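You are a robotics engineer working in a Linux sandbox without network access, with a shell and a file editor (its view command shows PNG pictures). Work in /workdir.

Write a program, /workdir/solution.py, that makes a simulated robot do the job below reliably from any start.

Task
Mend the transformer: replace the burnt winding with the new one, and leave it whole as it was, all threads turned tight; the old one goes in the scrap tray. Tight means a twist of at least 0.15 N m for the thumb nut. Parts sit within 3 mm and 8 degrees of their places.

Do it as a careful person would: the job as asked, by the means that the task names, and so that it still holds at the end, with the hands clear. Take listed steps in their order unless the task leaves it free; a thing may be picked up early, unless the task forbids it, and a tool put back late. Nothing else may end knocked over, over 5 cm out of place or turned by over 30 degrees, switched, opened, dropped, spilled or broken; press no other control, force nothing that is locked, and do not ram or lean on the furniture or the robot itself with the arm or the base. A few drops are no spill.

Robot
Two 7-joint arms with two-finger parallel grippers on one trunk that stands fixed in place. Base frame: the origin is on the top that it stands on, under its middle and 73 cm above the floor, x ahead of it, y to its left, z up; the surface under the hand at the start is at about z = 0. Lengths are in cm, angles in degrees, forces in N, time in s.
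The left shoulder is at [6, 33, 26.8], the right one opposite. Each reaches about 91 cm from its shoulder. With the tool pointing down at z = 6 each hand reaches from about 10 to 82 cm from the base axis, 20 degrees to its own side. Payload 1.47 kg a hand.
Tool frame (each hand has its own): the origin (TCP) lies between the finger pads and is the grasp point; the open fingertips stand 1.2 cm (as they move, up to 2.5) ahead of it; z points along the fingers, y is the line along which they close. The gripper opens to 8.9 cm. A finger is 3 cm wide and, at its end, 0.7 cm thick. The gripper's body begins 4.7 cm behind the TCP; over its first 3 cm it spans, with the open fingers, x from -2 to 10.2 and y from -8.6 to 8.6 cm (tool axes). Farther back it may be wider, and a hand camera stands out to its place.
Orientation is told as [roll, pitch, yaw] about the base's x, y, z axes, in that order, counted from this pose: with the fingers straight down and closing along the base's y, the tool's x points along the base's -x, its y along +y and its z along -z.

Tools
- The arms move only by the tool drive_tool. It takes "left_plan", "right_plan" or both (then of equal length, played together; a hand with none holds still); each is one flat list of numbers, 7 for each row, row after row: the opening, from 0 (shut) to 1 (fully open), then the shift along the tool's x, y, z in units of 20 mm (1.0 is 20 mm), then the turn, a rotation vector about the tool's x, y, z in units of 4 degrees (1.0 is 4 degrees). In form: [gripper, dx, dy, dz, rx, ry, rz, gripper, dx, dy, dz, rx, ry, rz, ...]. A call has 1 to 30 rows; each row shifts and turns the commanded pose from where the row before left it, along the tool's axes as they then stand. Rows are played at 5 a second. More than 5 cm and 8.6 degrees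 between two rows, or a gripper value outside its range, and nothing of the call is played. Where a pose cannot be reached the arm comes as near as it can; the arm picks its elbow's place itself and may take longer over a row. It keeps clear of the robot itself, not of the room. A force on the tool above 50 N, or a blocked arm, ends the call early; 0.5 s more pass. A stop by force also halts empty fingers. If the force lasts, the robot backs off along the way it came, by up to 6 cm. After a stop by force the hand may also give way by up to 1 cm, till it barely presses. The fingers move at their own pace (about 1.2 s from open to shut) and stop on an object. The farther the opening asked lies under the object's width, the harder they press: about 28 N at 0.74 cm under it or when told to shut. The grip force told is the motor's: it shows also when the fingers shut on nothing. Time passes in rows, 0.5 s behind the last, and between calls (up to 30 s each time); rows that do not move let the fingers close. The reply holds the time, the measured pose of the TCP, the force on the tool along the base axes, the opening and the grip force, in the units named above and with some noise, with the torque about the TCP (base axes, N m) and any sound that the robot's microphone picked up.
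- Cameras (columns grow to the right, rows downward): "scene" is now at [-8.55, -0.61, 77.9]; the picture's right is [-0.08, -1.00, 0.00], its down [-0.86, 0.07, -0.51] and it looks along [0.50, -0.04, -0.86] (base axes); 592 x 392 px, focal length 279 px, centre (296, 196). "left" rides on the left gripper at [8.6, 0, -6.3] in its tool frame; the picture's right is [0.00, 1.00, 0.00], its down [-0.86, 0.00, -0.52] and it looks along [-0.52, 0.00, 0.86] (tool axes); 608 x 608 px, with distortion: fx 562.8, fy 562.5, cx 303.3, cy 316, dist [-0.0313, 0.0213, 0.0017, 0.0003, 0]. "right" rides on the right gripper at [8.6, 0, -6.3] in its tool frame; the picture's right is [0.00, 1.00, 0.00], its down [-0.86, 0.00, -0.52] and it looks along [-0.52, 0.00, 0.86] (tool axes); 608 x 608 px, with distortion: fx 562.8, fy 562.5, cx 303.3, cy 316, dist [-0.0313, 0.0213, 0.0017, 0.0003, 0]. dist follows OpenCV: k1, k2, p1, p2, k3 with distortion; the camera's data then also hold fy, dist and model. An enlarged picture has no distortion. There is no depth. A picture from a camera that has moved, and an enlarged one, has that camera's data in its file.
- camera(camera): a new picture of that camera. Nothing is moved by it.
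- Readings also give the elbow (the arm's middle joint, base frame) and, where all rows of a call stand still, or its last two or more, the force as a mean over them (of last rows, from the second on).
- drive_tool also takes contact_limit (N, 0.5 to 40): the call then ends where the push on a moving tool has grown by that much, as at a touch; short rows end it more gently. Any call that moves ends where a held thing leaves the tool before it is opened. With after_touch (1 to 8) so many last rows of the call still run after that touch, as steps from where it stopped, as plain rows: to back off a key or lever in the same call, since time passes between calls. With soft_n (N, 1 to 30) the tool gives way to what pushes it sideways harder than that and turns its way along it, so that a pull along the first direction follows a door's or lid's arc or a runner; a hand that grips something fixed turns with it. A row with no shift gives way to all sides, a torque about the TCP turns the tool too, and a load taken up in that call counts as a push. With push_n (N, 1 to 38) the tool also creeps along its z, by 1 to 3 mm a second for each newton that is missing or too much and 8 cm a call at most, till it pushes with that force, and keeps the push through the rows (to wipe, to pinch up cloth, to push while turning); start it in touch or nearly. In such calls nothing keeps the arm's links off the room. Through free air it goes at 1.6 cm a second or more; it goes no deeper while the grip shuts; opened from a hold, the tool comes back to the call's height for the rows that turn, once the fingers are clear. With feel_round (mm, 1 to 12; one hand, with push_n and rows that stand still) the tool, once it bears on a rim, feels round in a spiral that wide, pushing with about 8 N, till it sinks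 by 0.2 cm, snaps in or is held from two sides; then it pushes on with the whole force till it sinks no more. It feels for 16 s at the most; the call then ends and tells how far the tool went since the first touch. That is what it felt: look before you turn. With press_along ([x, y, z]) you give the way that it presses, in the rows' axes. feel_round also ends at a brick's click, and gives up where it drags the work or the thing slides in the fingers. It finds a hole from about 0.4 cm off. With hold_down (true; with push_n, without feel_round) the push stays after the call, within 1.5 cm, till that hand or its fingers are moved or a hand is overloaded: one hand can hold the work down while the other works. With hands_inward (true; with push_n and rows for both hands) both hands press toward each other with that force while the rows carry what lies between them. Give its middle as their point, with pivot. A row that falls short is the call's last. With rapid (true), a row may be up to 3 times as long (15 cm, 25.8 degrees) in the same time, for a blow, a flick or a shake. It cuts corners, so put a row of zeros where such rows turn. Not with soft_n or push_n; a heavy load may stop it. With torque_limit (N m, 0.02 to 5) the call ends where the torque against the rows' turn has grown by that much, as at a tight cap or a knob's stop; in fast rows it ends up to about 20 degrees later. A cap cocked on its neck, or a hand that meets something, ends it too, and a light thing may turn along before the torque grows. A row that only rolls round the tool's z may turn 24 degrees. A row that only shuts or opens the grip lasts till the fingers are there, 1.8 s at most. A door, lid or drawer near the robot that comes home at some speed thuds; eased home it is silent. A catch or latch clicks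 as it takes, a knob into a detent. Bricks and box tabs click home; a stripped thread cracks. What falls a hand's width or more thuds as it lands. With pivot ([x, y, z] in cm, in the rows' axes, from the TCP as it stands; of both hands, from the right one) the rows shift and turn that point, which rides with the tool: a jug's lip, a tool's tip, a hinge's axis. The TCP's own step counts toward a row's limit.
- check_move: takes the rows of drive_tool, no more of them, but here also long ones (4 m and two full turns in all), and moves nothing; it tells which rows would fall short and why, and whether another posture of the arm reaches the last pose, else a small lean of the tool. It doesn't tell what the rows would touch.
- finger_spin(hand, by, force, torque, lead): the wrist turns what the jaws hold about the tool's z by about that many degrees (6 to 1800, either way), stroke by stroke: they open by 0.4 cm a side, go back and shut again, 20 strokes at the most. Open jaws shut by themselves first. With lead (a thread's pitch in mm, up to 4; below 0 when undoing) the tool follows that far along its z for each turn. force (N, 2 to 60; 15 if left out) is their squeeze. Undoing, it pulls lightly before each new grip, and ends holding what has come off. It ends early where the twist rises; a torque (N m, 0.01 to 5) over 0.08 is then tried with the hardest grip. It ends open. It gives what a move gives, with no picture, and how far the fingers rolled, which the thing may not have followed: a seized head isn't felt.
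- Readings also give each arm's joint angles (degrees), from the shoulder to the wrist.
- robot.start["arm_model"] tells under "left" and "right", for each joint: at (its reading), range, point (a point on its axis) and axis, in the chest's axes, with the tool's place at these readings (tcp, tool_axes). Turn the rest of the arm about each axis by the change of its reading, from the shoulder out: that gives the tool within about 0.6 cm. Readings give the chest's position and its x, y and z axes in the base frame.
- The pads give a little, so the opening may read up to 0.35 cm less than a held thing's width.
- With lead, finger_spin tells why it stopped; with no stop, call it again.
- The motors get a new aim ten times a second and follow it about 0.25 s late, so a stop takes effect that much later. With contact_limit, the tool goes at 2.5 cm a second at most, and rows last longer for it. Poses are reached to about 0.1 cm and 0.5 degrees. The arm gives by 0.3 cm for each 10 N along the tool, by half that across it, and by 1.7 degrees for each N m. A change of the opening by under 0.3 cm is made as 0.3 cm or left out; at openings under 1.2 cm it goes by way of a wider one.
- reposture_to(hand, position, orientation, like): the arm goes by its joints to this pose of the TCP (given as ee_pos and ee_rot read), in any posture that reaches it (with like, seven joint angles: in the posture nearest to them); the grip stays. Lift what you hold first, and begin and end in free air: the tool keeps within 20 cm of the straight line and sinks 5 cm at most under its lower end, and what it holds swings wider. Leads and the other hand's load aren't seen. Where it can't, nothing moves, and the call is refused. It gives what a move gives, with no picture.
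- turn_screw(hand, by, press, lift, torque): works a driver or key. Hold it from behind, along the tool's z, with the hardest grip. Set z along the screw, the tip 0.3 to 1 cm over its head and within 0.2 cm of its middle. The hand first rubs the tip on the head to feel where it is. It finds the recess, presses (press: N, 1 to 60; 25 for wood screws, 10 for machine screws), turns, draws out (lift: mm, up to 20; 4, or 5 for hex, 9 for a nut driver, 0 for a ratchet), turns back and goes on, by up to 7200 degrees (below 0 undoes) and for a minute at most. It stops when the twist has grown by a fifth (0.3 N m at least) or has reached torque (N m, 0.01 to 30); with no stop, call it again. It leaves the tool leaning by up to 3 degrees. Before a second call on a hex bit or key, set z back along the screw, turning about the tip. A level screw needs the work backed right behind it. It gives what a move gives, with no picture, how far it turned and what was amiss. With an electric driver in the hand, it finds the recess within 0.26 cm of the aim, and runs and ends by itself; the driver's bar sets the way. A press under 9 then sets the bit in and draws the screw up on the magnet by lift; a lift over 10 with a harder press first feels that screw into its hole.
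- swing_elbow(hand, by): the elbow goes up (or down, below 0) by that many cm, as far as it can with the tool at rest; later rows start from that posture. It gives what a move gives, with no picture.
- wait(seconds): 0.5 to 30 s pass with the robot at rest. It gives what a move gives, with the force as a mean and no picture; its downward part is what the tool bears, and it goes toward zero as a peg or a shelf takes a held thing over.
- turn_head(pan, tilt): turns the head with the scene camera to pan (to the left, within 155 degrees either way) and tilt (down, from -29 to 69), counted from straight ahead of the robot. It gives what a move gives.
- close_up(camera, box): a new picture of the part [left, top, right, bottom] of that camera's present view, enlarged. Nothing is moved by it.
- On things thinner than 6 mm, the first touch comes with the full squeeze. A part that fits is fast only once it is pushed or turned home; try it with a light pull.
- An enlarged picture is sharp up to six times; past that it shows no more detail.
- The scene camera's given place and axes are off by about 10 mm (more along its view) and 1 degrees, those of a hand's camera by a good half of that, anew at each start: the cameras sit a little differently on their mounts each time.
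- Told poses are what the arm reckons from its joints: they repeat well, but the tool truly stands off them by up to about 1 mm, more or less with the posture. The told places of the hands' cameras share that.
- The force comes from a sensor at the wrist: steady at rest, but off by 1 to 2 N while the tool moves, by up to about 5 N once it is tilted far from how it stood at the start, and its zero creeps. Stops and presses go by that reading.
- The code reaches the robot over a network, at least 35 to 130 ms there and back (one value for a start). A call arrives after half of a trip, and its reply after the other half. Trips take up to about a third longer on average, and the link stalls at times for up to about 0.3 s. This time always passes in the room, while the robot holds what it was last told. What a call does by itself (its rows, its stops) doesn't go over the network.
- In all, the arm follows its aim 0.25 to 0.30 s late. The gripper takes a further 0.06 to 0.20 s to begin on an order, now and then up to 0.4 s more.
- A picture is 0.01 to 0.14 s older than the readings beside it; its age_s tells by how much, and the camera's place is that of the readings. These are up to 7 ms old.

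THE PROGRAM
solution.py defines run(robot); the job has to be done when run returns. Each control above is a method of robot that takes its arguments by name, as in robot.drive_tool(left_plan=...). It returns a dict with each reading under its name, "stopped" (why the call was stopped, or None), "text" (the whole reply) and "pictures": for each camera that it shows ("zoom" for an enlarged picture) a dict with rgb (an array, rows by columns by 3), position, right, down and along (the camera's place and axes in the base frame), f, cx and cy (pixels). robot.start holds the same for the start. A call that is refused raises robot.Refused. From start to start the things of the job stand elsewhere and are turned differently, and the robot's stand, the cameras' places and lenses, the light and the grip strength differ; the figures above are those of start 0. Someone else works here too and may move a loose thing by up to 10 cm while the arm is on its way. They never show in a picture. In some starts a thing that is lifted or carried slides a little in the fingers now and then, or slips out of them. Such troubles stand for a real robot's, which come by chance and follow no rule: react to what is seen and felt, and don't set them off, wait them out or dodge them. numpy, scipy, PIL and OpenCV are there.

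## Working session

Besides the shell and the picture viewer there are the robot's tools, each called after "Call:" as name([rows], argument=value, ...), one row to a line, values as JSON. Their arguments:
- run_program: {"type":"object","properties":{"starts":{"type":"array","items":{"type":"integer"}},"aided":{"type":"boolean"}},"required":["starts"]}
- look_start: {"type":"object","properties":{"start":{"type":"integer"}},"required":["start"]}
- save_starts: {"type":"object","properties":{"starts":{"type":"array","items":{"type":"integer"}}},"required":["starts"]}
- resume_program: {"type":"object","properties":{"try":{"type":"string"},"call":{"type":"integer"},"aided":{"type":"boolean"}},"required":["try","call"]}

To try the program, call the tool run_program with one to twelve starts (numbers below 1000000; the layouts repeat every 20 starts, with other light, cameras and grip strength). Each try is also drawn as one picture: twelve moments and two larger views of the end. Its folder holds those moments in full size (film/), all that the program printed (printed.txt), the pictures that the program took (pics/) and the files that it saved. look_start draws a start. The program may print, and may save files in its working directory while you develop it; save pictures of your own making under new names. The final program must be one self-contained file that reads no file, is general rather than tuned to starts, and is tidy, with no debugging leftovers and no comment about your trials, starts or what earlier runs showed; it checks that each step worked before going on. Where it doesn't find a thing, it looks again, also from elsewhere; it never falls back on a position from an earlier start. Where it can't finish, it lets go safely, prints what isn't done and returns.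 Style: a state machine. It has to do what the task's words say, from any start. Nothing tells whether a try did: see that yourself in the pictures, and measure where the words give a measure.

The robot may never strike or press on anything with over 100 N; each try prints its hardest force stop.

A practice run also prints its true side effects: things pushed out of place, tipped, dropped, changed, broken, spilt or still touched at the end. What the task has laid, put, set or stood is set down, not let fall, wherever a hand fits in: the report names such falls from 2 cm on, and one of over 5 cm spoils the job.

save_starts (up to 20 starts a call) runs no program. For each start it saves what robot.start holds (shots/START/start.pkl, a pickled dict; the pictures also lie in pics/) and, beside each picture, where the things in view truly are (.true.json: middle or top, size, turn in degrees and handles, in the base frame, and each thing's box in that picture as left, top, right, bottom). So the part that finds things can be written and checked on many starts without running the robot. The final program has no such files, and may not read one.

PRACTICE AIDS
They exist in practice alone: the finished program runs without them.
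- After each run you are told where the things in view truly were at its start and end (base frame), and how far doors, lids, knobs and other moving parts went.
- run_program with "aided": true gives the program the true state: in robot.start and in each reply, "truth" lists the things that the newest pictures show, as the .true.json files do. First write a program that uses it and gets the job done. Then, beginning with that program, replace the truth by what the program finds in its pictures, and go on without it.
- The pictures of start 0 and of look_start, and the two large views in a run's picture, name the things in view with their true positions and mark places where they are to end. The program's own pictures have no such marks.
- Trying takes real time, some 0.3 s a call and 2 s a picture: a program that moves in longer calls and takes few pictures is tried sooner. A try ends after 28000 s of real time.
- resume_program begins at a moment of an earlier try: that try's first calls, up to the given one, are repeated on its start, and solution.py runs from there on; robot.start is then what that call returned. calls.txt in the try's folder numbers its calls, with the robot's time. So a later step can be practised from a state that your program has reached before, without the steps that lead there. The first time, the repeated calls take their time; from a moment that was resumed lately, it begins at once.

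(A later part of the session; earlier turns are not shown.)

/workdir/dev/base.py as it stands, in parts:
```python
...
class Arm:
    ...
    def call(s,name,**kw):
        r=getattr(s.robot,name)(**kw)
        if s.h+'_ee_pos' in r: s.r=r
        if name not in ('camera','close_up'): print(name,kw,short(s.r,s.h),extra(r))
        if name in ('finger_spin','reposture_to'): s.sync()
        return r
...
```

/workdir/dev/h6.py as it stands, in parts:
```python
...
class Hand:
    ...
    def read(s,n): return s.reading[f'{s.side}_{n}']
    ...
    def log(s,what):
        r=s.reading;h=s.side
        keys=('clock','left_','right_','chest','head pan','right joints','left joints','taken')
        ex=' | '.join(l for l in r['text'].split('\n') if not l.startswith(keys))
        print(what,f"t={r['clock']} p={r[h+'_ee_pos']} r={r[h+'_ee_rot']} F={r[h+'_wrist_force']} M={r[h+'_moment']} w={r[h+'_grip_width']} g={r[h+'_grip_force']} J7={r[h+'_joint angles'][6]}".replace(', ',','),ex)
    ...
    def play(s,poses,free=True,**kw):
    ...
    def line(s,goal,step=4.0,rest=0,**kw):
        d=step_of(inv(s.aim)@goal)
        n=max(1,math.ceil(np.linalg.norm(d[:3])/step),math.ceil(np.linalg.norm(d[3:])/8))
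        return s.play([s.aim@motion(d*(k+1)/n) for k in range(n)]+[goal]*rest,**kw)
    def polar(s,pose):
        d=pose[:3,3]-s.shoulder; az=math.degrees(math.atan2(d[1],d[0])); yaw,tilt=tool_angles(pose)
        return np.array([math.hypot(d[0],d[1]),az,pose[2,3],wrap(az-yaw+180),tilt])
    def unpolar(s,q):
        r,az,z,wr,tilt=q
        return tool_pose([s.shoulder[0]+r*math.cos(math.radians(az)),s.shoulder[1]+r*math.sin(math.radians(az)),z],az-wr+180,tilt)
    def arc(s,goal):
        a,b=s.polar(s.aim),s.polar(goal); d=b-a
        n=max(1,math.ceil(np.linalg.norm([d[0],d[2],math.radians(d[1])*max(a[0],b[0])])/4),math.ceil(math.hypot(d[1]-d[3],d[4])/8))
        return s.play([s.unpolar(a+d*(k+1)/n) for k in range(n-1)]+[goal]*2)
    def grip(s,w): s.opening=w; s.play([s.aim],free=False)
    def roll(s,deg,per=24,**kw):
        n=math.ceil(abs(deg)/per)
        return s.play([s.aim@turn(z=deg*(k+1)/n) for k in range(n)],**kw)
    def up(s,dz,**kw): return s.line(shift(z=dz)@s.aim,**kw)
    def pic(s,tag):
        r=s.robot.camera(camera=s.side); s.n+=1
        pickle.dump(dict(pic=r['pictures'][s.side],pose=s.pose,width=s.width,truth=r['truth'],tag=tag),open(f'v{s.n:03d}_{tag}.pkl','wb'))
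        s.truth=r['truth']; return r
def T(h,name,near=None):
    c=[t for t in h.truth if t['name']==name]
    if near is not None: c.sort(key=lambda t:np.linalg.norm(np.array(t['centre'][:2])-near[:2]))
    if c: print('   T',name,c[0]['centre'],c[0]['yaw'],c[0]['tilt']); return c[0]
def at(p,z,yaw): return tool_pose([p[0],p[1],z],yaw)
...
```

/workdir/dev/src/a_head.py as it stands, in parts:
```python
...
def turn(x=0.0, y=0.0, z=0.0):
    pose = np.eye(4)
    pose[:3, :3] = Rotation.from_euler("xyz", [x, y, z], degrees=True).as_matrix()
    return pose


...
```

Call:
resume_program(try="009_start1", call=320, aided=true)

```text
start 1: the program ran to its end; ended at 540 s after 61 calls; force stops 0; side effects: lt bar is still touched; lt nut1 is still touched; picture: runs/010_start1/film.png
truly, at the start (base frame, cm): copper coil middle [30.8, 5.2, 5.1], turned -90.0 degrees; new winding middle [26.9, 16.8, 1.7], turned 74.0 degrees; red insulating collar middle [30.8, 0.8, 6.3], turned -90.0 degrees; upper ferrite core middle [30.8, 3.0, 6.8], turned -90.0 degrees; clamp bar middle [30.8, 3.0, 9.1], turned -90.0 degrees; thumb nut middle [30.8, 9.0, 10.3], turned -90.0 degrees; thumb nut middle [30.8, -3.0, 10.3], turned -90.0 degrees; burnt winding middle [30.8, 0.8, 5.1], turned -90.0 degrees; scrap top [29.0, -17.7, 0.4], turned 170.0 degrees; transformer frame middle [30.8, 3.0, 5.3], turned -90.0 degrees; leaflet middle [55.4, -5.5, 13.3], turned -89.0 degrees; scrap tray middle [29.0, -17.7, 1.3], turned 170.0 degrees
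truly, at the end (base frame, cm): copper coil middle [30.8, 5.2, 5.1], turned -89.0 degrees; new winding middle [30.8, 0.7, 5.1], turned 53.0 degrees; red insulating collar middle [30.7, 0.7, 6.3], turned -90.0 degrees; upper ferrite core middle [30.9, 2.9, 6.8], turned -90.0 degrees; clamp bar middle [30.8, 3.0, 9.1], turned -90.0 degrees; thumb nut middle [30.7, 9.0, 10.4], turned -61.0 degrees; thumb nut middle [17.8, -5.9, 0.7], turned -113.0 degrees; transformer frame middle [30.7, 3.0, 5.3], turned -90.0 degrees; leaflet middle [55.4, -5.5, 13.3], turned -89.0 degrees
1,-0.2,19.0] F=[-0.2,0.4,0.5] M=[0.06,-0.02,0.03] w=2.52 g=27.8 J7=-132.3 
D[30.75  9.05 12.15]{'torque_limit': 0.06} t=526.5 p=[30.65,8.97,12.11] r=[0.2,-0.1,-174.6] F=[0.0,-0.7,0.4] M=[0.09,-0.01,0.03] w=2.52 g=27.7 J7=56.9 stopped in row 11 (right hand): the torque grew by the amount asked; the commanded pose is now the measured one
   T thumb nut [30.7, 9.0, 10.4] -37.0 0
   T transformer frame [30.7, 3.0, 5.3] -90.0 0
D[30.65  8.97 12.11] t=527.5 p=[30.65,8.98,12.11] r=[0.2,-0.1,-178.6] F=[0.0,-0.7,0.4] M=[0.1,0.01,0.03] w=2.52 g=28.3 J7=60.9 
D[30.65  8.97 12.11] t=528.7 p=[30.65,8.98,12.11] r=[0.2,-0.1,-178.6] F=[-0.2,-0.6,0.4] M=[0.1,-0.03,0.02] w=2.52 g=28.0 J7=60.9 
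   T thumb nut [30.7, 9.0, 10.4] -41.0 0
   T transformer frame [30.7, 3.0, 5.3] -90.0 0
D[30.65  8.97 12.11] t=529.8 p=[30.65,8.98,12.11] r=[0.2,-0.1,177.4] F=[0.0,-0.4,0.4] M=[0.05,-0.01,0.03] w=2.52 g=28.1 J7=64.7 
D[30.65  8.97 12.11] t=531.0 p=[30.65,8.98,12.11] r=[0.2,-0.1,177.5] F=[0.0,-0.5,0.4] M=[0.08,-0.01,0.03] w=2.52 g=28.2 J7=64.7 
   T thumb nut [30.7, 9.0, 10.4] -45.0 0
   T transformer frame [30.7, 3.0, 5.3] -90.0 0
D[30.65  8.97 12.11] t=532.0 p=[30.65,8.98,12.11] r=[0.2,-0.1,173.4] F=[0.2,-0.4,0.6] M=[0.09,0.0,0.01] w=2.52 g=27.9 J7=68.7 
D[30.65  8.97 12.11] t=533.2 p=[30.65,8.98,12.11] r=[0.2,-0.1,173.4] F=[0.0,-0.5,0.6] M=[0.12,-0.01,0.02] w=2.52 g=28.3 J7=68.7 
   T thumb nut [30.7, 9.0, 10.4] -49.0 0
   T transformer frame [30.7, 3.0, 5.3] -90.0 0
D[30.65  8.97 12.11] t=534.3 p=[30.65,8.99,12.11] r=[0.2,0.0,169.5] F=[0.2,-0.3,0.2] M=[0.08,0.03,0.02] w=2.52 g=28.0 J7=72.5 
D[30.65  8.97 12.11] t=535.5 p=[30.65,8.99,12.11] r=[0.2,0.0,169.5] F=[0.3,-0.4,0.3] M=[0.1,0.03,0.02] w=2.52 g=27.5 J7=72.5 
   T thumb nut [30.7, 9.0, 10.4] -53.0 0
   T transformer frame [30.7, 3.0, 5.3] -90.0 0
D[30.65  8.97 12.11] t=536.6 p=[30.65,8.99,12.11] r=[0.1,0.0,165.3] F=[-0.1,-0.2,0.6] M=[0.07,-0.01,0.03] w=2.52 g=27.4 J7=76.6 
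D[30.65  8.97 12.11] t=537.8 p=[30.65,8.99,12.11] r=[0.1,0.0,165.3] F=[-0.2,-0.3,0.8] M=[0.06,-0.03,0.02] w=2.52 g=27.5 J7=76.6 
   T thumb nut [30.7, 9.0, 10.4] -58.0 0
   T transformer frame [30.7, 3.0, 5.3] -90.0 0
D[30.65  8.97 12.11] t=538.9 p=[30.65,8.99,12.1] r=[0.2,0.0,161.5] F=[-0.3,-0.1,0.6] M=[0.05,-0.04,0.04] w=2.52 g=27.8 J7=80.3 
D[30.65  8.97 12.11] t=540.0 p=[30.65,8.99,12.1] r=[0.2,0.0,161.5] F=[-0.3,-0.1,0.6] M=[0.04,-0.04,0.02] w=2.52 g=28.2 J7=80.3 
   T thumb nut [30.7, 9.0, 10.4] -61.0 0
   T transformer frame [30.7, 3.0, 5.3] -90.0 0
```

```bash
cd /workdir; cat runs/010_start1/printed.txt | cut -c1-260 | sed 's/D\[[^]]*\]//' | grep -v "w=3\.[78]" | head -50
```

```text
 t=459.1 p=[30.71,8.98,13.66] r=[0.0,0.2,19.2] F=[-0.1,-0.4,0.0] M=[0.05,-0.01,0.01] w=2.56 g=27.9 J7=-135.1 
{'contact_limit': 5} t=461.0 p=[30.71,8.97,12.72] r=[0.0,0.2,19.2] F=[-0.3,-0.5,0.5] M=[0.07,-0.01,0.02] w=2.56 g=28.2 J7=-134.6 stopped in row 7 (right hand): the force on the tool changed by as much as was asked; the commanded pose now li
   T thumb nut [30.7, 9.0, 10.9] -18.0 0
   T thumb nut [30.7, 9.0, 10.9] -18.0 0
 t=462.4 p=[30.71,8.97,12.72] r=[0.0,0.3,19.2] F=[-2.4,-4.1,3.9] M=[0.13,0.04,0.01] w=2.56 g=27.4 J7=-134.7 
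{'torque_limit': 0.06} t=466.2 p=[30.72,9.0,12.6] r=[0.0,0.0,108.6] F=[-1.9,-3.2,2.3] M=[0.11,-0.06,0.03] w=2.56 g=28.5 J7=131.6 
   T thumb nut [30.7, 9.0, 10.8] 71.0 0
   T transformer frame [30.7, 3.0, 5.3] -90.0 0
 t=467.1 p=[30.72,9.0,12.6] r=[0.0,0.1,108.6] F=[-2.3,-3.7,4.1] M=[0.06,-0.08,0.03] w=2.56 g=27.8 J7=131.6 
 t=472.9 p=[30.78,9.0,12.53] r=[-0.1,-0.3,19.0] F=[-0.2,0.6,0.3] M=[0.1,-0.05,0.03] w=2.56 g=28.3 J7=-132.5 
{'torque_limit': 0.06} t=476.3 p=[30.69,9.05,12.44] r=[0.2,0.0,108.9] F=[-1.7,2.1,0.7] M=[0.06,0.0,0.03] w=2.56 g=28.0 J7=131.9 
   T thumb nut [30.7, 9.0, 10.7] 160.0 0
   T transformer frame [30.7, 3.0, 5.3] -90.0 0
 t=477.1 p=[30.69,9.06,12.44] r=[0.2,0.1,108.9] F=[-2.7,0.5,0.7] M=[0.06,0.03,0.02] w=2.56 g=27.5 J7=131.9 
 t=482.5 p=[30.76,8.99,12.4] r=[0.1,-0.1,18.8] F=[0.6,0.3,0.4] M=[0.08,-0.01,0.02] w=2.56 g=27.8 J7=-132.5 
{'torque_limit': 0.06} t=486.7 p=[30.7,9.01,12.31] r=[0.1,-0.1,108.9] F=[-1.6,1.4,0.4] M=[0.06,0.03,0.01] w=2.56 g=27.7 J7=131.8 
   T thumb nut [30.7, 9.0, 10.7] -111.0 0
   T transformer frame [30.7, 3.0, 5.3] -90.0 0
 t=487.6 p=[30.7,9.01,12.31] r=[0.0,-0.1,108.9] F=[-2.0,1.2,0.5] M=[0.08,-0.03,0.01] w=2.56 g=27.9 J7=131.8 
 t=493.2 p=[30.76,9.01,12.35] r=[-0.1,-0.2,19.0] F=[0.3,-1.5,0.9] M=[0.02,0.01,0.03] w=2.56 g=27.5 J7=-132.4 
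{'torque_limit': 0.06} t=496.6 p=[30.7,9.02,12.26] r=[0.1,-0.1,108.8] F=[-1.4,1.6,0.2] M=[0.05,0.01,0.02] w=2.56 g=28.1 J7=131.9 
   T thumb nut [30.7, 9.0, 10.6] -21.0 0
   T transformer frame [30.7, 3.0, 5.3] -90.0 0
 t=497.4 p=[30.7,9.02,12.26] r=[0.0,-0.1,108.8] F=[-2.7,0.4,0.3] M=[0.04,-0.05,0.02] w=2.56 g=28.0 J7=131.9 
 t=503.0 p=[30.78,9.01,12.27] r=[0.0,-0.1,19.2] F=[-0.2,0.5,0.2] M=[0.06,0.0,0.04] w=2.52 g=28.1 J7=-132.7 
{'torque_limit': 0.06} t=506.0 p=[30.7,9.03,12.21] r=[0.3,0.0,108.8] F=[-2.3,1.4,0.5] M=[0.11,0.02,0.02] w=2.52 g=27.7 J7=131.9 
   T thumb nut [30.7, 9.0, 10.5] 68.0 0
   T transformer frame [30.7, 3.0, 5.3] -90.0 0
 t=506.9 p=[30.7,9.03,12.21] r=[0.3,0.0,108.8] F=[-2.8,0.4,0.3] M=[0.07,0.06,0.04] w=2.52 g=28.2 J7=131.8 
 t=512.5 p=[30.73,8.99,12.24] r=[-0.1,0.1,19.1] F=[-0.1,-0.2,0.4] M=[0.08,0.03,0.03] w=2.52 g=28.4 J7=-132.6 
{'torque_limit': 0.06} t=516.2 p=[30.72,9.0,12.18] r=[0.2,0.0,108.9] F=[0.2,-0.1,0.2] M=[0.11,0.04,-0.01] w=2.52 g=28.6 J7=131.8 
   T thumb nut [30.7, 9.0, 10.4] 157.0 0
   T transformer frame [30.7, 3.0, 5.3] -90.0 0
 t=517.1 p=[30.72,9.0,12.18] r=[0.2,0.0,108.9] F=[0.0,-0.5,0.3] M=[0.11,0.04,-0.01] w=2.52 g=27.1 J7=131.7 
 t=523.5 p=[30.78,9.01,12.16] r=[-0.1,-0.2,19.0] F=[-0.2,0.4,0.5] M=[0.06,-0.02,0.03] w=2.52 g=27.8 J7=-132.3 
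{'torque_limit': 0.06} t=526.5 p=[30.65,8.97,12.11] r=[0.2,-0.1,-174.6] F=[0.0,-0.7,0.4] M=[0.09,-0.01,0.03] w=2.52 g=27.7 J7=56.9 stopped in row 11 (right hand): the torque grew by the amount asked; the commanded pose is now the measured o
   T thumb nut [30.7, 9.0, 10.4] -37.0 0
   T transformer frame [30.7, 3.0, 5.3] -90.0 0
 t=527.5 p=[30.65,8.98,12.11] r=[0.2,-0.1,-178.6] F=[0.0,-0.7,0.4] M=[0.1,0.01,0.03] w=2.52 g=28.3 J7=60.9 
 t=528.7 p=[30.65,8.98,12.11] r=[0.2,-0.1,-178.6] F=[-0.2,-0.6,0.4] M=[0.1,-0.03,0.02] w=2.52 g=28.0 J7=60.9 
   T thumb nut [30.7, 9.0, 10.4] -41.0 0
   T transformer frame [30.7, 3.0, 5.3] -90.0 0
 t=529.8 p=[30.65,8.98,12.11] r=[0.2,-0.1,177.4] F=[0.0,-0.4,0.4] M=[0.05,-0.01,0.03] w=2.52 g=28.1 J7=64.7 
 t=531.0 p=[30.65,8.98,12.11] r=[0.2,-0.1,177.5] F=[0.0,-0.5,0.4] M=[0.08,-0.01,0.03] w=2.52 g=28.2 J7=64.7 
   T thumb nut [30.7, 9.0, 10.4] -45.0 0
   T transformer frame [30.7, 3.0, 5.3] -90.0 0
 t=532.0 p=[30.65,8.98,12.11] r=[0.2,-0.1,173.4] F=[0.2,-0.4,0.6] M=[0.09,0.0,0.01] w=2.52 g=27.9 J7=68.7 
 t=533.2 p=[30.65,8.98,12.11] r=[0.2,-0.1,173.4] F=[0.0,-0.5,0.6] M=[0.12,-0.01,0.02] w=2.52 g=28.3 J7=68.7 
   T thumb nut [30.7, 9.0, 10.4] -49.0 0
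   T transformer frame [30.7, 3.0, 5.3] -90.0 0
```

```bash
cd /workdir && cat > dev/e9.py <<'EOF'
def run(robot):
    h=Hand(robot,'right'); h.opening=0; h.n=300
    p=np.array([30.72,9,0])
    h.grip(3.8); h.line(at(p,12.35,-60),rest=2); h.grip(0)
    for k in range(30):
        h.roll(5,per=2.5,free=False); h.play([h.aim]*4,free=False)
        h.pic('x'); t=T(h,'thumb nut',p); f=T(h,'transformer frame')
        print('###',k,h.read('ee_rot')[2],t['yaw'],t['centre'],h.read('moment')[2],h.read('wrist_force'),h.width,f['yaw'],f['centre'])
        if h.read('moment')[2]>0.35 or abs(f['yaw']+90)>12: break
EOF
cat dev/src/a_head.py dev/h6.py dev/e9.py > solution.py; tail -1 runs/010_start1/calls.txt
```

```text
381 540.1 s camera
```

Call:
resume_program(try="010_start1", call=381, aided=true)

```text
start 1: the program ran to its end; ended at 623 s after 93 calls; force stops 0; side effects: lt nut1 is still touched; picture: runs/011_start1/film.png
truly, at the start (base frame, cm): copper coil middle [30.8, 5.2, 5.1], turned -90.0 degrees; new winding middle [26.9, 16.8, 1.7], turned 74.0 degrees; red insulating collar middle [30.8, 0.8, 6.3], turned -90.0 degrees; upper ferrite core middle [30.8, 3.0, 6.8], turned -90.0 degrees; clamp bar middle [30.8, 3.0, 9.1], turned -90.0 degrees; thumb nut middle [30.8, 9.0, 10.3], turned -90.0 degrees; thumb nut middle [30.8, -3.0, 10.3], turned -90.0 degrees; burnt winding middle [30.8, 0.8, 5.1], turned -90.0 degrees; scrap top [29.0, -17.7, 0.4], turned 170.0 degrees; transformer frame middle [30.8, 3.0, 5.3], turned -90.0 degrees; leaflet middle [55.4, -5.5, 13.3], turned -89.0 degrees; scrap tray middle [29.0, -17.7, 1.3], turned 170.0 degrees
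truly, at the end (base frame, cm): copper coil middle [30.8, 5.2, 5.1], turned -89.0 degrees; new winding middle [30.8, 0.7, 5.1], turned 53.0 degrees; red insulating collar middle [30.7, 0.7, 6.3], turned -90.0 degrees; upper ferrite core middle [30.8, 2.9, 6.8], turned -90.0 degrees; clamp bar middle [30.8, 3.0, 9.1], turned -90.0 degrees; thumb nut middle [30.7, 9.0, 10.3], turned 149.0 degrees; thumb nut middle [17.8, -5.9, 0.7], turned -113.0 degrees; transformer frame middle [30.7, 3.0, 5.3], turned -90.0 degrees; leaflet middle [55.4, -5.5, 13.3], turned -89.0 degrees
12,-0.05,0.02] w=2.6 g=27.7 J7=67.5 
D[30.68  8.98 12.32] t=610.5 p=[30.71,8.99,12.22] r=[-0.1,-0.1,174.8] F=[0.2,0.3,-3.1] M=[0.09,-0.06,0.02] w=2.6 g=28.3 J7=67.5 
   T thumb nut [30.7, 9.0, 10.4] 173.0 0
   T transformer frame [30.7, 3.0, 5.3] -90.0 0
### 24 174.8 173.0 [30.7, 9.0, 10.4] 0.02 [0.2, 0.3, -3.1] 2.6 -90.0 [30.7, 3.0, 5.3]
D[30.68  8.98 12.32] t=611.5 p=[30.71,8.99,12.22] r=[-0.1,-0.1,169.7] F=[0.7,0.3,-3.0] M=[0.1,0.0,0.03] w=2.6 g=27.7 J7=72.4 
D[30.68  8.98 12.32] t=612.9 p=[30.71,8.99,12.22] r=[-0.1,-0.1,169.7] F=[0.5,0.4,-3.0] M=[0.08,-0.02,-0.01] w=2.6 g=27.2 J7=72.4 
   T thumb nut [30.7, 9.0, 10.4] 168.0 0
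   T transformer frame [30.7, 3.0, 5.3] -90.0 0
### 25 169.7 168.0 [30.7, 9.0, 10.4] -0.01 [0.5, 0.4, -3.0] 2.6 -90.0 [30.7, 3.0, 5.3]
D[30.68  8.98 12.32] t=614.0 p=[30.71,8.98,12.21] r=[-0.1,-0.1,164.7] F=[0.1,0.7,-2.9] M=[0.05,-0.05,0.04] w=2.6 g=27.7 J7=77.4 
D[30.68  8.98 12.32] t=615.4 p=[30.71,8.98,12.21] r=[-0.1,-0.1,164.7] F=[0.1,0.6,-3.1] M=[0.06,-0.06,0.02] w=2.6 g=28.2 J7=77.4 
   T thumb nut [30.7, 9.0, 10.3] 163.0 0
   T transformer frame [30.7, 3.0, 5.3] -90.0 0
### 26 164.7 163.0 [30.7, 9.0, 10.3] 0.02 [0.1, 0.6, -3.1] 2.6 -90.0 [30.7, 3.0, 5.3]
D[30.68  8.98 12.32] t=616.5 p=[30.71,8.98,12.21] r=[-0.1,-0.1,160.0] F=[0.4,0.9,-3.2] M=[0.02,-0.02,0.03] w=2.6 g=28.3 J7=82.0 
D[30.68  8.98 12.32] t=617.8 p=[30.71,8.98,12.21] r=[-0.1,-0.1,160.0] F=[0.5,0.9,-3.2] M=[0.01,-0.01,0.03] w=2.6 g=27.9 J7=82.0 
   T thumb nut [30.7, 9.0, 10.3] 159.0 0
   T transformer frame [30.7, 3.0, 5.3] -90.0 0
### 27 160.0 159.0 [30.7, 9.0, 10.3] 0.03 [0.5, 0.9, -3.2] 2.6 -90.0 [30.7, 3.0, 5.3]
D[30.68  8.98 12.32] t=618.9 p=[30.71,8.98,12.21] r=[-0.1,-0.1,155.0] F=[0.4,0.7,-3.2] M=[0.04,-0.05,0.03] w=2.6 g=27.6 J7=86.9 
D[30.68  8.98 12.32] t=620.3 p=[30.71,8.98,12.21] r=[-0.1,-0.1,155.0] F=[0.2,0.6,-3.1] M=[0.06,-0.06,0.01] w=2.6 g=27.5 J7=86.9 
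   T thumb nut [30.7, 9.0, 10.3] 154.0 0
   T transformer frame [30.7, 3.0, 5.3] -90.0 0
### 28 155.0 154.0 [30.7, 9.0, 10.3] 0.01 [0.2, 0.6, -3.1] 2.6 -90.0 [30.7, 3.0, 5.3]
D[30.68  8.98 12.32] t=621.4 p=[30.71,8.98,12.21] r=[-0.1,-0.1,149.9] F=[0.7,0.6,-3.1] M=[0.05,-0.02,0.0] w=2.6 g=28.1 J7=92.0 
D[30.68  8.98 12.32] t=622.8 p=[30.71,8.98,12.21] r=[-0.1,-0.1,149.9] F=[0.7,0.8,-3.0] M=[0.03,0.0,0.0] w=2.6 g=28.1 J7=92.0 
   T thumb nut [30.7, 9.0, 10.3] 149.0 0
   T transformer frame [30.7, 3.0, 5.3] -90.0 0
### 29 149.9 149.0 [30.7, 9.0, 10.3] 0.0 [0.7, 0.8, -3.0] 2.6 -90.0 [30.7, 3.0, 5.3]
```

```bash
cd /workdir; grep "###" runs/011_start1/printed.txt | cut -c1-260
```

```text
### 0 -65.4 -66.0 [30.7, 9.0, 10.4] -0.01 [0.1, -0.2, 0.6] 2.6 -90.0 [30.7, 3.0, 5.3]
### 1 -70.2 -71.0 [30.7, 9.0, 10.4] 0.02 [1.5, 1.9, 0.5] 2.6 -90.0 [30.7, 3.0, 5.3]
### 2 -75.4 -77.0 [30.7, 9.0, 10.4] 0.04 [1.7, 2.0, 0.5] 2.6 -90.0 [30.7, 3.0, 5.3]
### 3 -80.5 -82.0 [30.7, 9.0, 10.4] 0.03 [1.8, 2.2, 0.5] 2.6 -90.0 [30.7, 3.0, 5.3]
### 4 -85.2 -86.0 [30.7, 9.0, 10.4] 0.03 [1.7, 2.1, 0.5] 2.6 -90.0 [30.7, 3.0, 5.3]
### 5 -90.3 -92.0 [30.7, 9.0, 10.4] 0.02 [1.7, 1.9, 0.3] 2.6 -90.0 [30.7, 3.0, 5.3]
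### 6 -95.5 -97.0 [30.7, 9.0, 10.4] 0.02 [1.9, 2.0, 0.5] 2.6 -90.0 [30.7, 3.0, 5.3]
### 7 -100.0 -101.0 [30.7, 9.0, 10.4] 0.01 [-0.4, -0.1, 0.6] 2.6 -90.0 [30.7, 3.0, 5.3]
### 8 -105.4 -107.0 [30.7, 9.0, 10.4] 0.04 [1.6, 1.9, 0.1] 2.6 -90.0 [30.7, 3.0, 5.3]
### 9 -110.3 -112.0 [30.7, 9.0, 10.4] 0.04 [1.3, 1.9, 0.4] 2.6 -90.0 [30.7, 3.0, 5.3]
### 10 -115.1 -117.0 [30.7, 9.0, 10.4] 0.03 [1.9, 1.9, 0.4] 2.6 -90.0 [30.7, 3.0, 5.3]
### 11 -120.4 -122.0 [30.7, 9.0, 10.4] 0.0 [1.8, 3.3, 0.2] 2.6 -90.0 [30.7, 3.0, 5.3]
### 12 -125.4 -127.0 [30.7, 9.0, 10.4] 0.0 [2.1, 3.0, 0.3] 2.6 -90.0 [30.7, 3.0, 5.3]
### 13 -130.0 -131.0 [30.7, 9.0, 10.4] 0.02 [-0.3, -0.2, 0.2] 2.6 -90.0 [30.7, 3.0, 5.3]
### 14 -135.3 -137.0 [30.7, 9.0, 10.4] 0.01 [1.4, 2.1, 0.4] 2.6 -90.0 [30.7, 3.0, 5.3]
### 15 -140.1 -141.0 [30.7, 9.0, 10.4] 0.01 [-0.1, 0.1, 0.5] 2.6 -90.0 [30.7, 3.0, 5.3]
### 16 -145.3 -147.0 [30.7, 9.0, 10.4] 0.02 [0.1, 0.4, 0.1] 2.6 -90.0 [30.7, 3.0, 5.3]
### 17 -150.3 -152.0 [30.7, 9.0, 10.4] 0.0 [0.7, 0.7, -3.2] 2.6 -90.0 [30.7, 3.0, 5.3]
### 18 -155.4 -157.0 [30.7, 9.0, 10.4] 0.0 [0.2, 0.6, -3.0] 2.6 -90.0 [30.7, 3.0, 5.3]
### 19 -160.1 -161.0 [30.7, 9.0, 10.4] 0.02 [0.4, 0.4, -3.1] 2.6 -90.0 [30.7, 3.0, 5.3]
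### 20 -165.1 -167.0 [30.7, 9.0, 10.4] 0.0 [0.3, 0.5, -3.1] 2.6 -90.0 [30.7, 3.0, 5.3]
### 21 -170.3 -172.0 [30.7, 9.0, 10.4] 0.01 [0.3, 0.4, -3.2] 2.6 -90.0 [30.7, 3.0, 5.3]
### 22 -175.2 -177.0 [30.7, 9.0, 10.4] 0.02 [0.4, 0.4, -3.1] 2.6 -90.0 [30.7, 3.0, 5.3]
### 23 179.7 178.0 [30.7, 9.0, 10.4] 0.03 [0.4, 0.5, -3.1] 2.6 -90.0 [30.7, 3.0, 5.3]
### 24 174.8 173.0 [30.7, 9.0, 10.4] 0.02 [0.2, 0.3, -3.1] 2.6 -90.0 [30.7, 3.0, 5.3]
### 25 169.7 168.0 [30.7, 9.0, 10.4] -0.01 [0.5, 0.4, -3.0] 2.6 -90.0 [30.7, 3.0, 5.3]
### 26 164.7 163.0 [30.7, 9.0, 10.3] 0.02 [0.1, 0.6, -3.1] 2.6 -90.0 [30.7, 3.0, 5.3]
### 27 160.0 159.0 [30.7, 9.0, 10.3] 0.03 [0.5, 0.9, -3.2] 2.6 -90.0 [30.7, 3.0, 5.3]
### 28 155.0 154.0 [30.7, 9.0, 10.3] 0.01 [0.2, 0.6, -3.1] 2.6 -90.0 [30.7, 3.0, 5.3]
### 29 149.9 149.0 [30.7, 9.0, 10.3] 0.0 [0.7, 0.8, -3.0] 2.6 -90.0 [30.7, 3.0, 5.3]
```

```bash
cd /workdir && cat >> dev/h6.py <<'EOF'
_log=open('log.txt','w')
_print=print
def print(*a): _print(*a,file=_log,flush=True)
EOF
cat > dev/e9.py <<'EOF'
def run(robot):
    h=Hand(robot,'right'); h.opening=0; h.n=300
    p=np.array([30.72,9,0])
    h.grip(3.8); h.roll(-180); h.line(at(p,12.3,-30),rest=2); h.grip(0)
    for k in range(40):
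        h.roll(5,per=2.5,free=False); h.play([h.aim]*4,free=False)
        h.pic('x'); t=T(h,'thumb nut',p); f=T(h,'transformer frame')
        print('###',k,h.read('ee_rot')[2],t['yaw'],t['centre'][2],h.read('moment')[2],h.read('wrist_force'),h.width,f['yaw'],f['centre'])
        if h.read('moment')[2]>0.4 or abs(f['yaw']+90)>12: break
EOF
cat dev/src/a_head.py dev/h6.py dev/e9.py > solution.py; tail -1 runs/011_start1/calls.txt
```

```text
474 622.8 s camera
```

Call:
resume_program(try="011_start1", call=474, aided=true)

```text
start 1: the program ran to its end; ended at 730 s after 124 calls; force stops 0; side effects: lt nut1 is still touched; picture: runs/012_start1/film.png
truly, at the start (base frame, cm): copper coil middle [30.8, 5.2, 5.1], turned -90.0 degrees; new winding middle [26.9, 16.8, 1.7], turned 74.0 degrees; red insulating collar middle [30.8, 0.8, 6.3], turned -90.0 degrees; upper ferrite core middle [30.8, 3.0, 6.8], turned -90.0 degrees; clamp bar middle [30.8, 3.0, 9.1], turned -90.0 degrees; thumb nut middle [30.8, 9.0, 10.3], turned -90.0 degrees; thumb nut middle [30.8, -3.0, 10.3], turned -90.0 degrees; burnt winding middle [30.8, 0.8, 5.1], turned -90.0 degrees; scrap top [29.0, -17.7, 0.4], turned 170.0 degrees; transformer frame middle [30.8, 3.0, 5.3], turned -90.0 degrees; leaflet middle [55.4, -5.5, 13.3], turned -89.0 degrees; scrap tray middle [29.0, -17.7, 1.3], turned 170.0 degrees
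truly, at the end (base frame, cm): copper coil middle [30.8, 5.2, 5.1], turned -89.0 degrees; new winding middle [30.8, 0.7, 5.1], turned 53.0 degrees; red insulating collar middle [30.7, 0.7, 6.3], turned -90.0 degrees; upper ferrite core middle [30.8, 2.9, 6.8], turned -90.0 degrees; clamp bar middle [30.8, 3.0, 9.1], turned -90.0 degrees; thumb nut middle [30.7, 9.0, 10.3], turned -37.0 degrees; thumb nut middle [17.8, -5.9, 0.7], turned -113.0 degrees; transformer frame middle [30.7, 3.0, 5.3], turned -90.0 degrees; leaflet middle [55.4, -5.5, 13.3], turned -89.0 degrees
```

```bash
cd /workdir; grep "###" runs/012_start1/log.txt | cut -c1-260 | tail -22
```

```text
### 18 -125.3 53.0 10.3 0.0 [-2.2, -3.2, 1.5] 2.6 -90.0 [30.7, 3.0, 5.3]
### 19 -130.4 48.0 10.3 0.0 [-2.1, -2.9, 1.6] 2.6 -90.0 [30.7, 3.0, 5.3]
### 20 -135.0 43.0 10.3 0.03 [-2.5, -3.4, 1.6] 2.6 -90.0 [30.7, 3.0, 5.3]
### 21 -140.2 38.0 10.3 0.02 [-2.1, -3.1, 1.1] 2.6 -90.0 [30.7, 3.0, 5.3]
### 22 -145.3 33.0 10.3 0.03 [-2.3, -3.3, 1.4] 2.6 -90.0 [30.7, 3.0, 5.3]
### 23 -150.1 28.0 10.3 0.03 [-2.4, -3.4, 1.8] 2.6 -90.0 [30.7, 3.0, 5.3]
### 24 -155.0 23.0 10.3 0.02 [-2.2, -3.4, 1.4] 2.6 -90.0 [30.7, 3.0, 5.3]
### 25 -160.1 18.0 10.3 0.0 [-1.9, -2.5, 0.2] 2.6 -90.0 [30.7, 3.0, 5.3]
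### 26 -165.0 13.0 10.3 0.03 [-2.2, -2.8, 0.5] 2.6 -90.0 [30.7, 3.0, 5.3]
### 27 -170.1 8.0 10.3 0.03 [-2.5, -2.6, 0.2] 2.6 -90.0 [30.7, 3.0, 5.3]
### 28 -175.2 3.0 10.3 0.03 [-2.2, -2.4, 0.4] 2.6 -90.0 [30.7, 3.0, 5.3]
### 29 179.8 -2.0 10.3 -0.01 [-2.2, -3.3, -0.8] 2.6 -90.0 [30.7, 3.0, 5.3]
### 30 174.8 -7.0 10.3 0.03 [-2.5, -2.9, -1.3] 2.6 -90.0 [30.7, 3.0, 5.3]
### 31 169.7 -12.0 10.3 0.01 [0.1, 0.0, -2.6] 2.6 -90.0 [30.7, 3.0, 5.3]
### 32 164.9 -17.0 10.3 0.01 [0.4, 0.3, -2.8] 2.6 -90.0 [30.7, 3.0, 5.3]
### 33 159.9 -22.0 10.3 0.05 [0.3, 0.4, -3.0] 2.6 -90.0 [30.7, 3.0, 5.3]
### 34 155.0 -27.0 10.3 0.03 [0.4, 0.5, -2.9] 2.6 -90.0 [30.7, 3.0, 5.3]
### 35 150.1 -32.0 10.3 0.06 [0.1, 0.1, -2.9] 2.6 -90.0 [30.7, 3.0, 5.3]
### 36 145.1 -36.0 10.3 0.08 [-0.1, 0.0, -2.6] 2.6 -90.0 [30.7, 3.0, 5.3]
### 37 140.0 -37.0 10.3 0.06 [-0.9, 2.3, -3.0] 2.6 -90.0 [30.7, 3.0, 5.3]
### 38 135.1 -37.0 10.3 0.05 [1.3, -0.4, -3.1] 2.56 -90.0 [30.7, 3.0, 5.3]
### 39 129.9 -37.0 10.3 0.09 [0.2, 0.0, -3.2] 2.52 -90.0 [30.7, 3.0, 5.3]
```

```bash
cd /workdir && cat > dev/e9.py <<'EOF'
def run(robot):
    h=Hand(robot,'right'); h.opening=0; h.n=300
    p=np.array([30.72,9,0])
    def rep(k):
        h.pic('x'); t=T(h,'thumb nut',p); f=T(h,'transformer frame')
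        print('###',k,h.read('ee_rot')[2],t['yaw'],t['centre'][2],h.read('moment')[2],h.read('wrist_force'),h.width,h.read('grip_force'),f['yaw'],f['centre'])
        return f
    for k in range(14):
        h.roll(2,per=2,free=False); h.play([h.aim]*6,free=False)
        f=rep(k)
        if h.read('moment')[2]>0.4 or abs(f['yaw']+90)>8: break
    h.grip(3.8); h.roll(-40); h.play([h.aim]*6); rep('open')
    h.reading=robot.finger_spin(hand='right',by=90,lead=1.0,force=30,torque=0.2); h.log('###spin'); rep('spin')
EOF
cat dev/src/a_head.py dev/h6.py dev/e9.py > solution.py; tail -1 runs/012_start1/calls.txt
```

```text
598 729.7 s camera
```

Call:
resume_program(try="012_start1", call=598, aided=true)

```text
start 1: the program ran to its end; ended at 784 s after 48 calls; force stops 0; side effects: none; picture: runs/013_start1/film.png
truly, at the start (base frame, cm): copper coil middle [30.8, 5.2, 5.1], turned -90.0 degrees; new winding middle [26.9, 16.8, 1.7], turned 74.0 degrees; red insulating collar middle [30.8, 0.8, 6.3], turned -90.0 degrees; upper ferrite core middle [30.8, 3.0, 6.8], turned -90.0 degrees; clamp bar middle [30.8, 3.0, 9.1], turned -90.0 degrees; thumb nut middle [30.8, 9.0, 10.3], turned -90.0 degrees; thumb nut middle [30.8, -3.0, 10.3], turned -90.0 degrees; burnt winding middle [30.8, 0.8, 5.1], turned -90.0 degrees; scrap top [29.0, -17.7, 0.4], turned 170.0 degrees; transformer frame middle [30.8, 3.0, 5.3], turned -90.0 degrees; leaflet middle [55.4, -5.5, 13.3], turned -89.0 degrees; scrap tray middle [29.0, -17.7, 1.3], turned 170.0 degrees
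truly, at the end (base frame, cm): copper coil middle [30.8, 5.2, 5.1], turned -89.0 degrees; new winding middle [30.8, 0.7, 5.1], turned 53.0 degrees; red insulating collar middle [30.7, 0.7, 6.3], turned -90.0 degrees; upper ferrite core middle [30.8, 2.9, 6.8], turned -90.0 degrees; clamp bar middle [30.8, 3.0, 9.1], turned -90.0 degrees; thumb nut middle [30.7, 9.0, 10.3], turned -50.0 degrees; thumb nut middle [17.8, -5.9, 0.7], turned -113.0 degrees; transformer frame middle [30.7, 3.0, 5.3], turned -90.0 degrees; leaflet middle [55.4, -5.5, 13.3], turned -89.0 degrees
```

```bash
cd /workdir; grep "###" runs/013_start1/log.txt | cut -c1-460 | tail -22
```

```text
### 0 128.0 -38.0 10.3 0.08 [0.6, 0.6, -3.1] 2.52 28.2 -90.0 [30.7, 3.0, 5.3]
### 1 126.2 -39.0 10.3 0.09 [0.0, 0.1, -2.6] 2.52 27.8 -90.0 [30.7, 3.0, 5.3]
### 2 124.1 -40.0 10.3 0.05 [0.5, -0.3, -2.5] 2.52 28.1 -90.0 [30.7, 3.0, 5.3]
### 3 122.2 -42.0 10.3 0.18 [0.3, -0.1, -2.5] 2.52 28.1 -90.0 [30.7, 3.0, 5.3]
### 4 120.0 -43.0 10.3 0.07 [0.3, -0.1, -2.5] 2.52 27.8 -90.0 [30.7, 3.0, 5.3]
### 5 118.0 -45.0 10.3 0.18 [0.1, -0.4, -2.3] 2.52 28.4 -90.0 [30.7, 3.0, 5.3]
### 6 116.3 -46.0 10.3 0.16 [0.0, -0.3, -2.4] 2.52 27.7 -90.0 [30.7, 3.0, 5.3]
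### 7 114.3 -47.0 10.3 0.13 [0.5, 0.6, -3.4] 2.52 27.9 -90.0 [30.7, 3.0, 5.3]
### 8 112.3 -48.0 10.3 0.17 [0.6, 0.6, -3.1] 2.56 27.5 -90.0 [30.7, 3.0, 5.3]
### 9 110.1 -49.0 10.3 0.15 [0.6, 0.3, -2.8] 2.56 27.8 -90.0 [30.7, 3.0, 5.3]
### 10 108.3 -49.0 10.3 0.15 [0.6, 0.5, -3.2] 2.56 28.1 -90.0 [30.7, 3.0, 5.3]
### 11 106.1 -50.0 10.3 0.15 [0.6, 0.0, -2.9] 2.56 27.5 -90.0 [30.7, 3.0, 5.3]
### 12 104.1 -50.0 10.3 0.19 [0.4, 0.0, -2.5] 2.6 27.7 -90.0 [30.7, 3.0, 5.3]
### 13 102.3 -50.0 10.3 0.1 [0.7, 0.5, -3.5] 2.6 27.8 -90.0 [30.7, 3.0, 5.3]
### open 141.8 -50.0 10.3 0.01 [-0.3, -0.7, 0.2] 3.76 0.1 -90.0 [30.7, 3.0, 5.3]
###spin t=783.8 p=[30.67,8.97,12.34] r=[0.2,0.1,141.2] F=[0.1,-0.3,0.2] M=[0.04,0.01,0.01] w=3.84 g=0.0 J7=100.7 fingers rolled: 1.0 | strokes: 2 | stopped: the twist at the wrist rose to the torque asked for
### spin 141.2 -50.0 10.3 0.01 [0.1, -0.3, 0.2] 3.84 0.0 -90.0 [30.7, 3.0, 5.3]
```

```bash
cd /workdir && cat > dev/e9.py <<'EOF'
def run(robot):
    h=Hand(robot,'right'); h.opening=3.8; h.n=300
    p=np.array([30.72,9,0])
    def rep(k):
        h.pic('x'); t=T(h,'thumb nut',p); f=T(h,'transformer frame')
        print('###',k,h.read('ee_rot')[2],t['yaw'],t['centre'][2],f['yaw'],f['centre'])
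        return f
    for tq in (0.2,0.25,0.3,0.4,0.5,0.7):
        h.reading=robot.finger_spin(hand='right',by=60,lead=1.0,force=45,torque=tq); h.log('###spin'); f=rep(tq)
        if abs(f['yaw']+90)>8: break
EOF
cat dev/src/a_head.py dev/h6.py dev/e9.py > solution.py; tail -1 runs/013_start1/calls.txt
```

```text
646 783.9 s camera
```

Call:
resume_program(try="013_start1", call=646, aided=true)

```text
start 1: the program ran to its end; ended at 862 s after 12 calls; force stops 0; side effects: none; picture: runs/014_start1/film.png
truly, at the start (base frame, cm): copper coil middle [30.8, 5.2, 5.1], turned -90.0 degrees; new winding middle [26.9, 16.8, 1.7], turned 74.0 degrees; red insulating collar middle [30.8, 0.8, 6.3], turned -90.0 degrees; upper ferrite core middle [30.8, 3.0, 6.8], turned -90.0 degrees; clamp bar middle [30.8, 3.0, 9.1], turned -90.0 degrees; thumb nut middle [30.8, 9.0, 10.3], turned -90.0 degrees; thumb nut middle [30.8, -3.0, 10.3], turned -90.0 degrees; burnt winding middle [30.8, 0.8, 5.1], turned -90.0 degrees; scrap top [29.0, -17.7, 0.4], turned 170.0 degrees; transformer frame middle [30.8, 3.0, 5.3], turned -90.0 degrees; leaflet middle [55.4, -5.5, 13.3], turned -89.0 degrees; scrap tray middle [29.0, -17.7, 1.3], turned 170.0 degrees
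truly, at the end (base frame, cm): copper coil middle [30.8, 5.1, 5.1], turned -89.0 degrees; new winding middle [30.8, 0.7, 5.1], turned 53.0 degrees; red insulating collar middle [30.7, 0.7, 6.3], turned -90.0 degrees; clamp bar middle [30.8, 3.0, 9.1], turned -90.0 degrees; thumb nut middle [30.7, 9.0, 10.3], turned -78.0 degrees; thumb nut middle [17.8, -5.9, 0.7], turned -113.0 degrees; transformer frame middle [30.7, 3.0, 5.3], turned -90.0 degrees; leaflet middle [55.4, -5.5, 13.3], turned -89.0 degrees
```

```bash
cd /workdir; grep "###" runs/014_start1/log.txt | cut -c1-460 | tail -22
```

```text
###spin t=796.7 p=[30.69,8.99,12.3] r=[0.2,0.2,140.6] F=[0.1,-0.4,0.1] M=[0.06,0.01,0.0] w=3.84 g=0.1 J7=101.4 fingers rolled: 1.0 | strokes: 2 | stopped: the twist at the wrist rose to the torque asked for
### 0.2 140.6 -51.0 10.3 -90.0 [30.7, 3.0, 5.3]
###spin t=809.5 p=[30.69,8.99,12.28] r=[0.1,0.3,140.4] F=[-0.1,-0.5,0.3] M=[0.08,-0.01,0.01] w=3.84 g=0.0 J7=101.7 fingers rolled: 0.0 | strokes: 2 | stopped: the twist at the wrist rose to the torque asked for
### 0.25 140.4 -51.0 10.3 -90.0 [30.7, 3.0, 5.3]
###spin t=822.4 p=[30.69,8.98,12.14] r=[0.0,0.3,139.3] F=[-0.1,-0.5,0.2] M=[0.08,-0.01,0.01] w=3.84 g=0.1 J7=103.0 fingers rolled: 1.0 | strokes: 2 | stopped: the twist at the wrist rose to the torque asked for
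### 0.3 139.3 -51.0 10.3 -90.0 [30.7, 3.0, 5.3]
###spin t=838.6 p=[30.68,8.98,12.1] r=[0.1,0.4,140.0] F=[-0.1,-0.3,0.5] M=[0.06,-0.02,0.01] w=3.8 g=0.0 J7=102.5 fingers rolled: 60.0 | strokes: 2
### 0.4 140.0 -52.0 10.3 -90.0 [30.7, 3.0, 5.3]
###spin t=854.1 p=[30.73,8.97,12.1] r=[0.4,0.5,141.2] F=[0.3,-0.7,0.4] M=[0.12,0.05,0.01] w=3.84 g=0.2 J7=101.4 fingers rolled: 60.0 | strokes: 2
### 0.5 141.2 -62.0 10.3 -90.0 [30.7, 3.0, 5.3]
###spin t=861.5 p=[30.73,9.13,12.23] r=[0.0,0.7,81.4] F=[0.1,-0.4,0.2] M=[0.08,0.01,0.0] w=3.84 g=0.2 J7=160.0 fingers rolled: 60.0 | strokes: 1
### 0.7 81.4 -78.0 10.3 -90.0 [30.7, 3.0, 5.3]
```

```bash
cd /workdir
cat > dev/e9.py <<'EOF'
def run(robot):
    h=Hand(robot,'right'); l=Hand(robot,'left'); h.n=300
    l.up(38-l.aim[2,3]); q=l.polar(l.aim); l.arc(l.unpolar([30,q[1],38,q[3],0])); l.arc(l.unpolar([30,50,38,q[3],0]))
    def mean(n=8):
        m=[robot.wait(seconds=0.5)['right_moment'][2] for k in range(n)]
        return np.mean(m),np.std(m)
    def rep(k):
        m=mean()
        r=robot.camera(camera='right'); h.truth=r['truth']; t=T(h,'thumb nut',p)
        print('###',k,h.read('ee_rot')[2],t['yaw'],h.width,'M %.3f sd %.3f'%m)
    p=c+[0,-6,0]
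    h.opening=3.8; h.arc(at(p,20,-105)); h.line(at(p,12.3,-105),rest=2); rep('open'); h.grip(0); rep('shut')
    for k in range(12):
        h.roll(-3,per=1.5,free=False); rep(k)
    print('### tighten again')
    for k in range(20):
        h.roll(3,per=1.5,free=False); rep(k)
EOF
cat dev/src/a_head.py dev/h6.py dev/e9.py > solution.py
```

```text
(no output)
```

Call:
run_program(starts=[1], aided=true)

```text
start 1: the program ran to its end; ended at 336 s after 344 calls; force stops 0; side effects: lt nut2 is still touched; picture: runs/015_start1/film.png
truly, at the start (base frame, cm): copper coil middle [30.8, 5.2, 5.1], turned -90.0 degrees; new winding middle [26.9, 16.8, 1.7], turned 74.0 degrees; red insulating collar middle [30.8, 0.8, 6.3], turned -90.0 degrees; upper ferrite core middle [30.8, 3.0, 6.8], turned -90.0 degrees; clamp bar middle [30.8, 3.0, 9.1], turned -90.0 degrees; thumb nut middle [30.8, 9.0, 10.3], turned -90.0 degrees; thumb nut middle [30.8, -3.0, 10.3], turned -90.0 degrees; burnt winding middle [30.8, 0.8, 5.1], turned -90.0 degrees; scrap top [29.0, -17.7, 0.4], turned 170.0 degrees; transformer frame middle [30.8, 3.0, 5.3], turned -90.0 degrees; leaflet middle [55.4, -5.5, 13.3], turned -89.0 degrees; scrap tray middle [29.0, -17.7, 1.3], turned 170.0 degrees
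truly, at the end (base frame, cm): copper coil middle [30.8, 5.2, 5.1], turned -90.0 degrees; new winding middle [26.9, 16.8, 1.7], turned 74.0 degrees; red insulating collar middle [30.8, 0.8, 6.3], turned -90.0 degrees; upper ferrite core middle [30.8, 3.0, 6.8], turned -90.0 degrees; clamp bar middle [30.8, 3.0, 9.1], turned -90.0 degrees; thumb nut middle [30.8, 9.0, 10.3], turned -90.0 degrees; thumb nut middle [30.8, -3.0, 10.3], turned -110.0 degrees; burnt winding middle [30.8, 0.8, 5.1], turned -90.0 degrees; transformer frame middle [30.8, 3.0, 5.3], turned -90.0 degrees; scrap tray middle [29.0, -17.7, 1.3], turned 170.0 degrees; leaflet middle [55.4, -5.5, 13.3], turned -89.0 degrees
```

```bash
cd /workdir; grep "###" runs/015_start1/log.txt | cut -c1-460 | tail -42
```

```text
### open -104.9 -90.0 3.84 M -0.004 sd 0.005
### shut -104.9 -90.0 2.52 M -0.008 sd 0.012
### 0 -102.3 -87.0 2.52 M -0.016 sd 0.005
### 1 -99.0 -84.0 2.52 M -0.015 sd 0.005
### 2 -96.1 -81.0 2.52 M -0.020 sd 0.005
### 3 -93.0 -78.0 2.52 M -0.011 sd 0.003
### 4 -90.3 -75.0 2.52 M -0.018 sd 0.004
### 5 -87.1 -72.0 2.52 M -0.016 sd 0.007
### 6 -84.1 -69.0 2.52 M -0.013 sd 0.013
### 7 -81.2 -66.0 2.52 M -0.010 sd 0.000
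### 8 -78.1 -63.0 2.52 M -0.016 sd 0.005
### 9 -75.1 -60.0 2.52 M -0.011 sd 0.003
### 10 -72.2 -57.0 2.52 M -0.010 sd 0.005
### 11 -69.0 -54.0 2.52 M -0.016 sd 0.005
### tighten again
### 0 -71.8 -57.0 2.52 M 0.010 sd 0.005
### 1 -75.0 -60.0 2.52 M 0.005 sd 0.005
### 2 -78.0 -63.0 2.52 M -0.010 sd 0.000
### 3 -81.2 -66.0 2.52 M 0.006 sd 0.007
### 4 -83.9 -69.0 2.52 M 0.009 sd 0.013
### 5 -86.8 -72.0 2.52 M -0.004 sd 0.005
### 6 -90.0 -75.0 2.52 M 0.018 sd 0.007
### 7 -93.1 -78.0 2.52 M 0.029 sd 0.006
### 8 -95.8 -81.0 2.52 M 0.020 sd 0.005
### 9 -98.9 -84.0 2.52 M 0.024 sd 0.007
### 10 -101.8 -87.0 2.52 M 0.021 sd 0.006
### 11 -104.9 -90.0 2.52 M 0.029 sd 0.008
### 12 -107.9 -93.0 2.52 M 0.031 sd 0.011
### 13 -111.0 -96.0 2.52 M 0.041 sd 0.018
### 14 -113.8 -99.0 2.52 M 0.059 sd 0.021
### 15 -116.6 -102.0 2.52 M 0.062 sd 0.022
### 16 -119.5 -104.0 2.52 M 0.041 sd 0.053
### 17 -122.6 -106.0 2.52 M 0.076 sd 0.041
### 18 -125.4 -108.0 2.52 M 0.115 sd 0.027
### 19 -128.3 -110.0 2.56 M 0.104 sd 0.054
```

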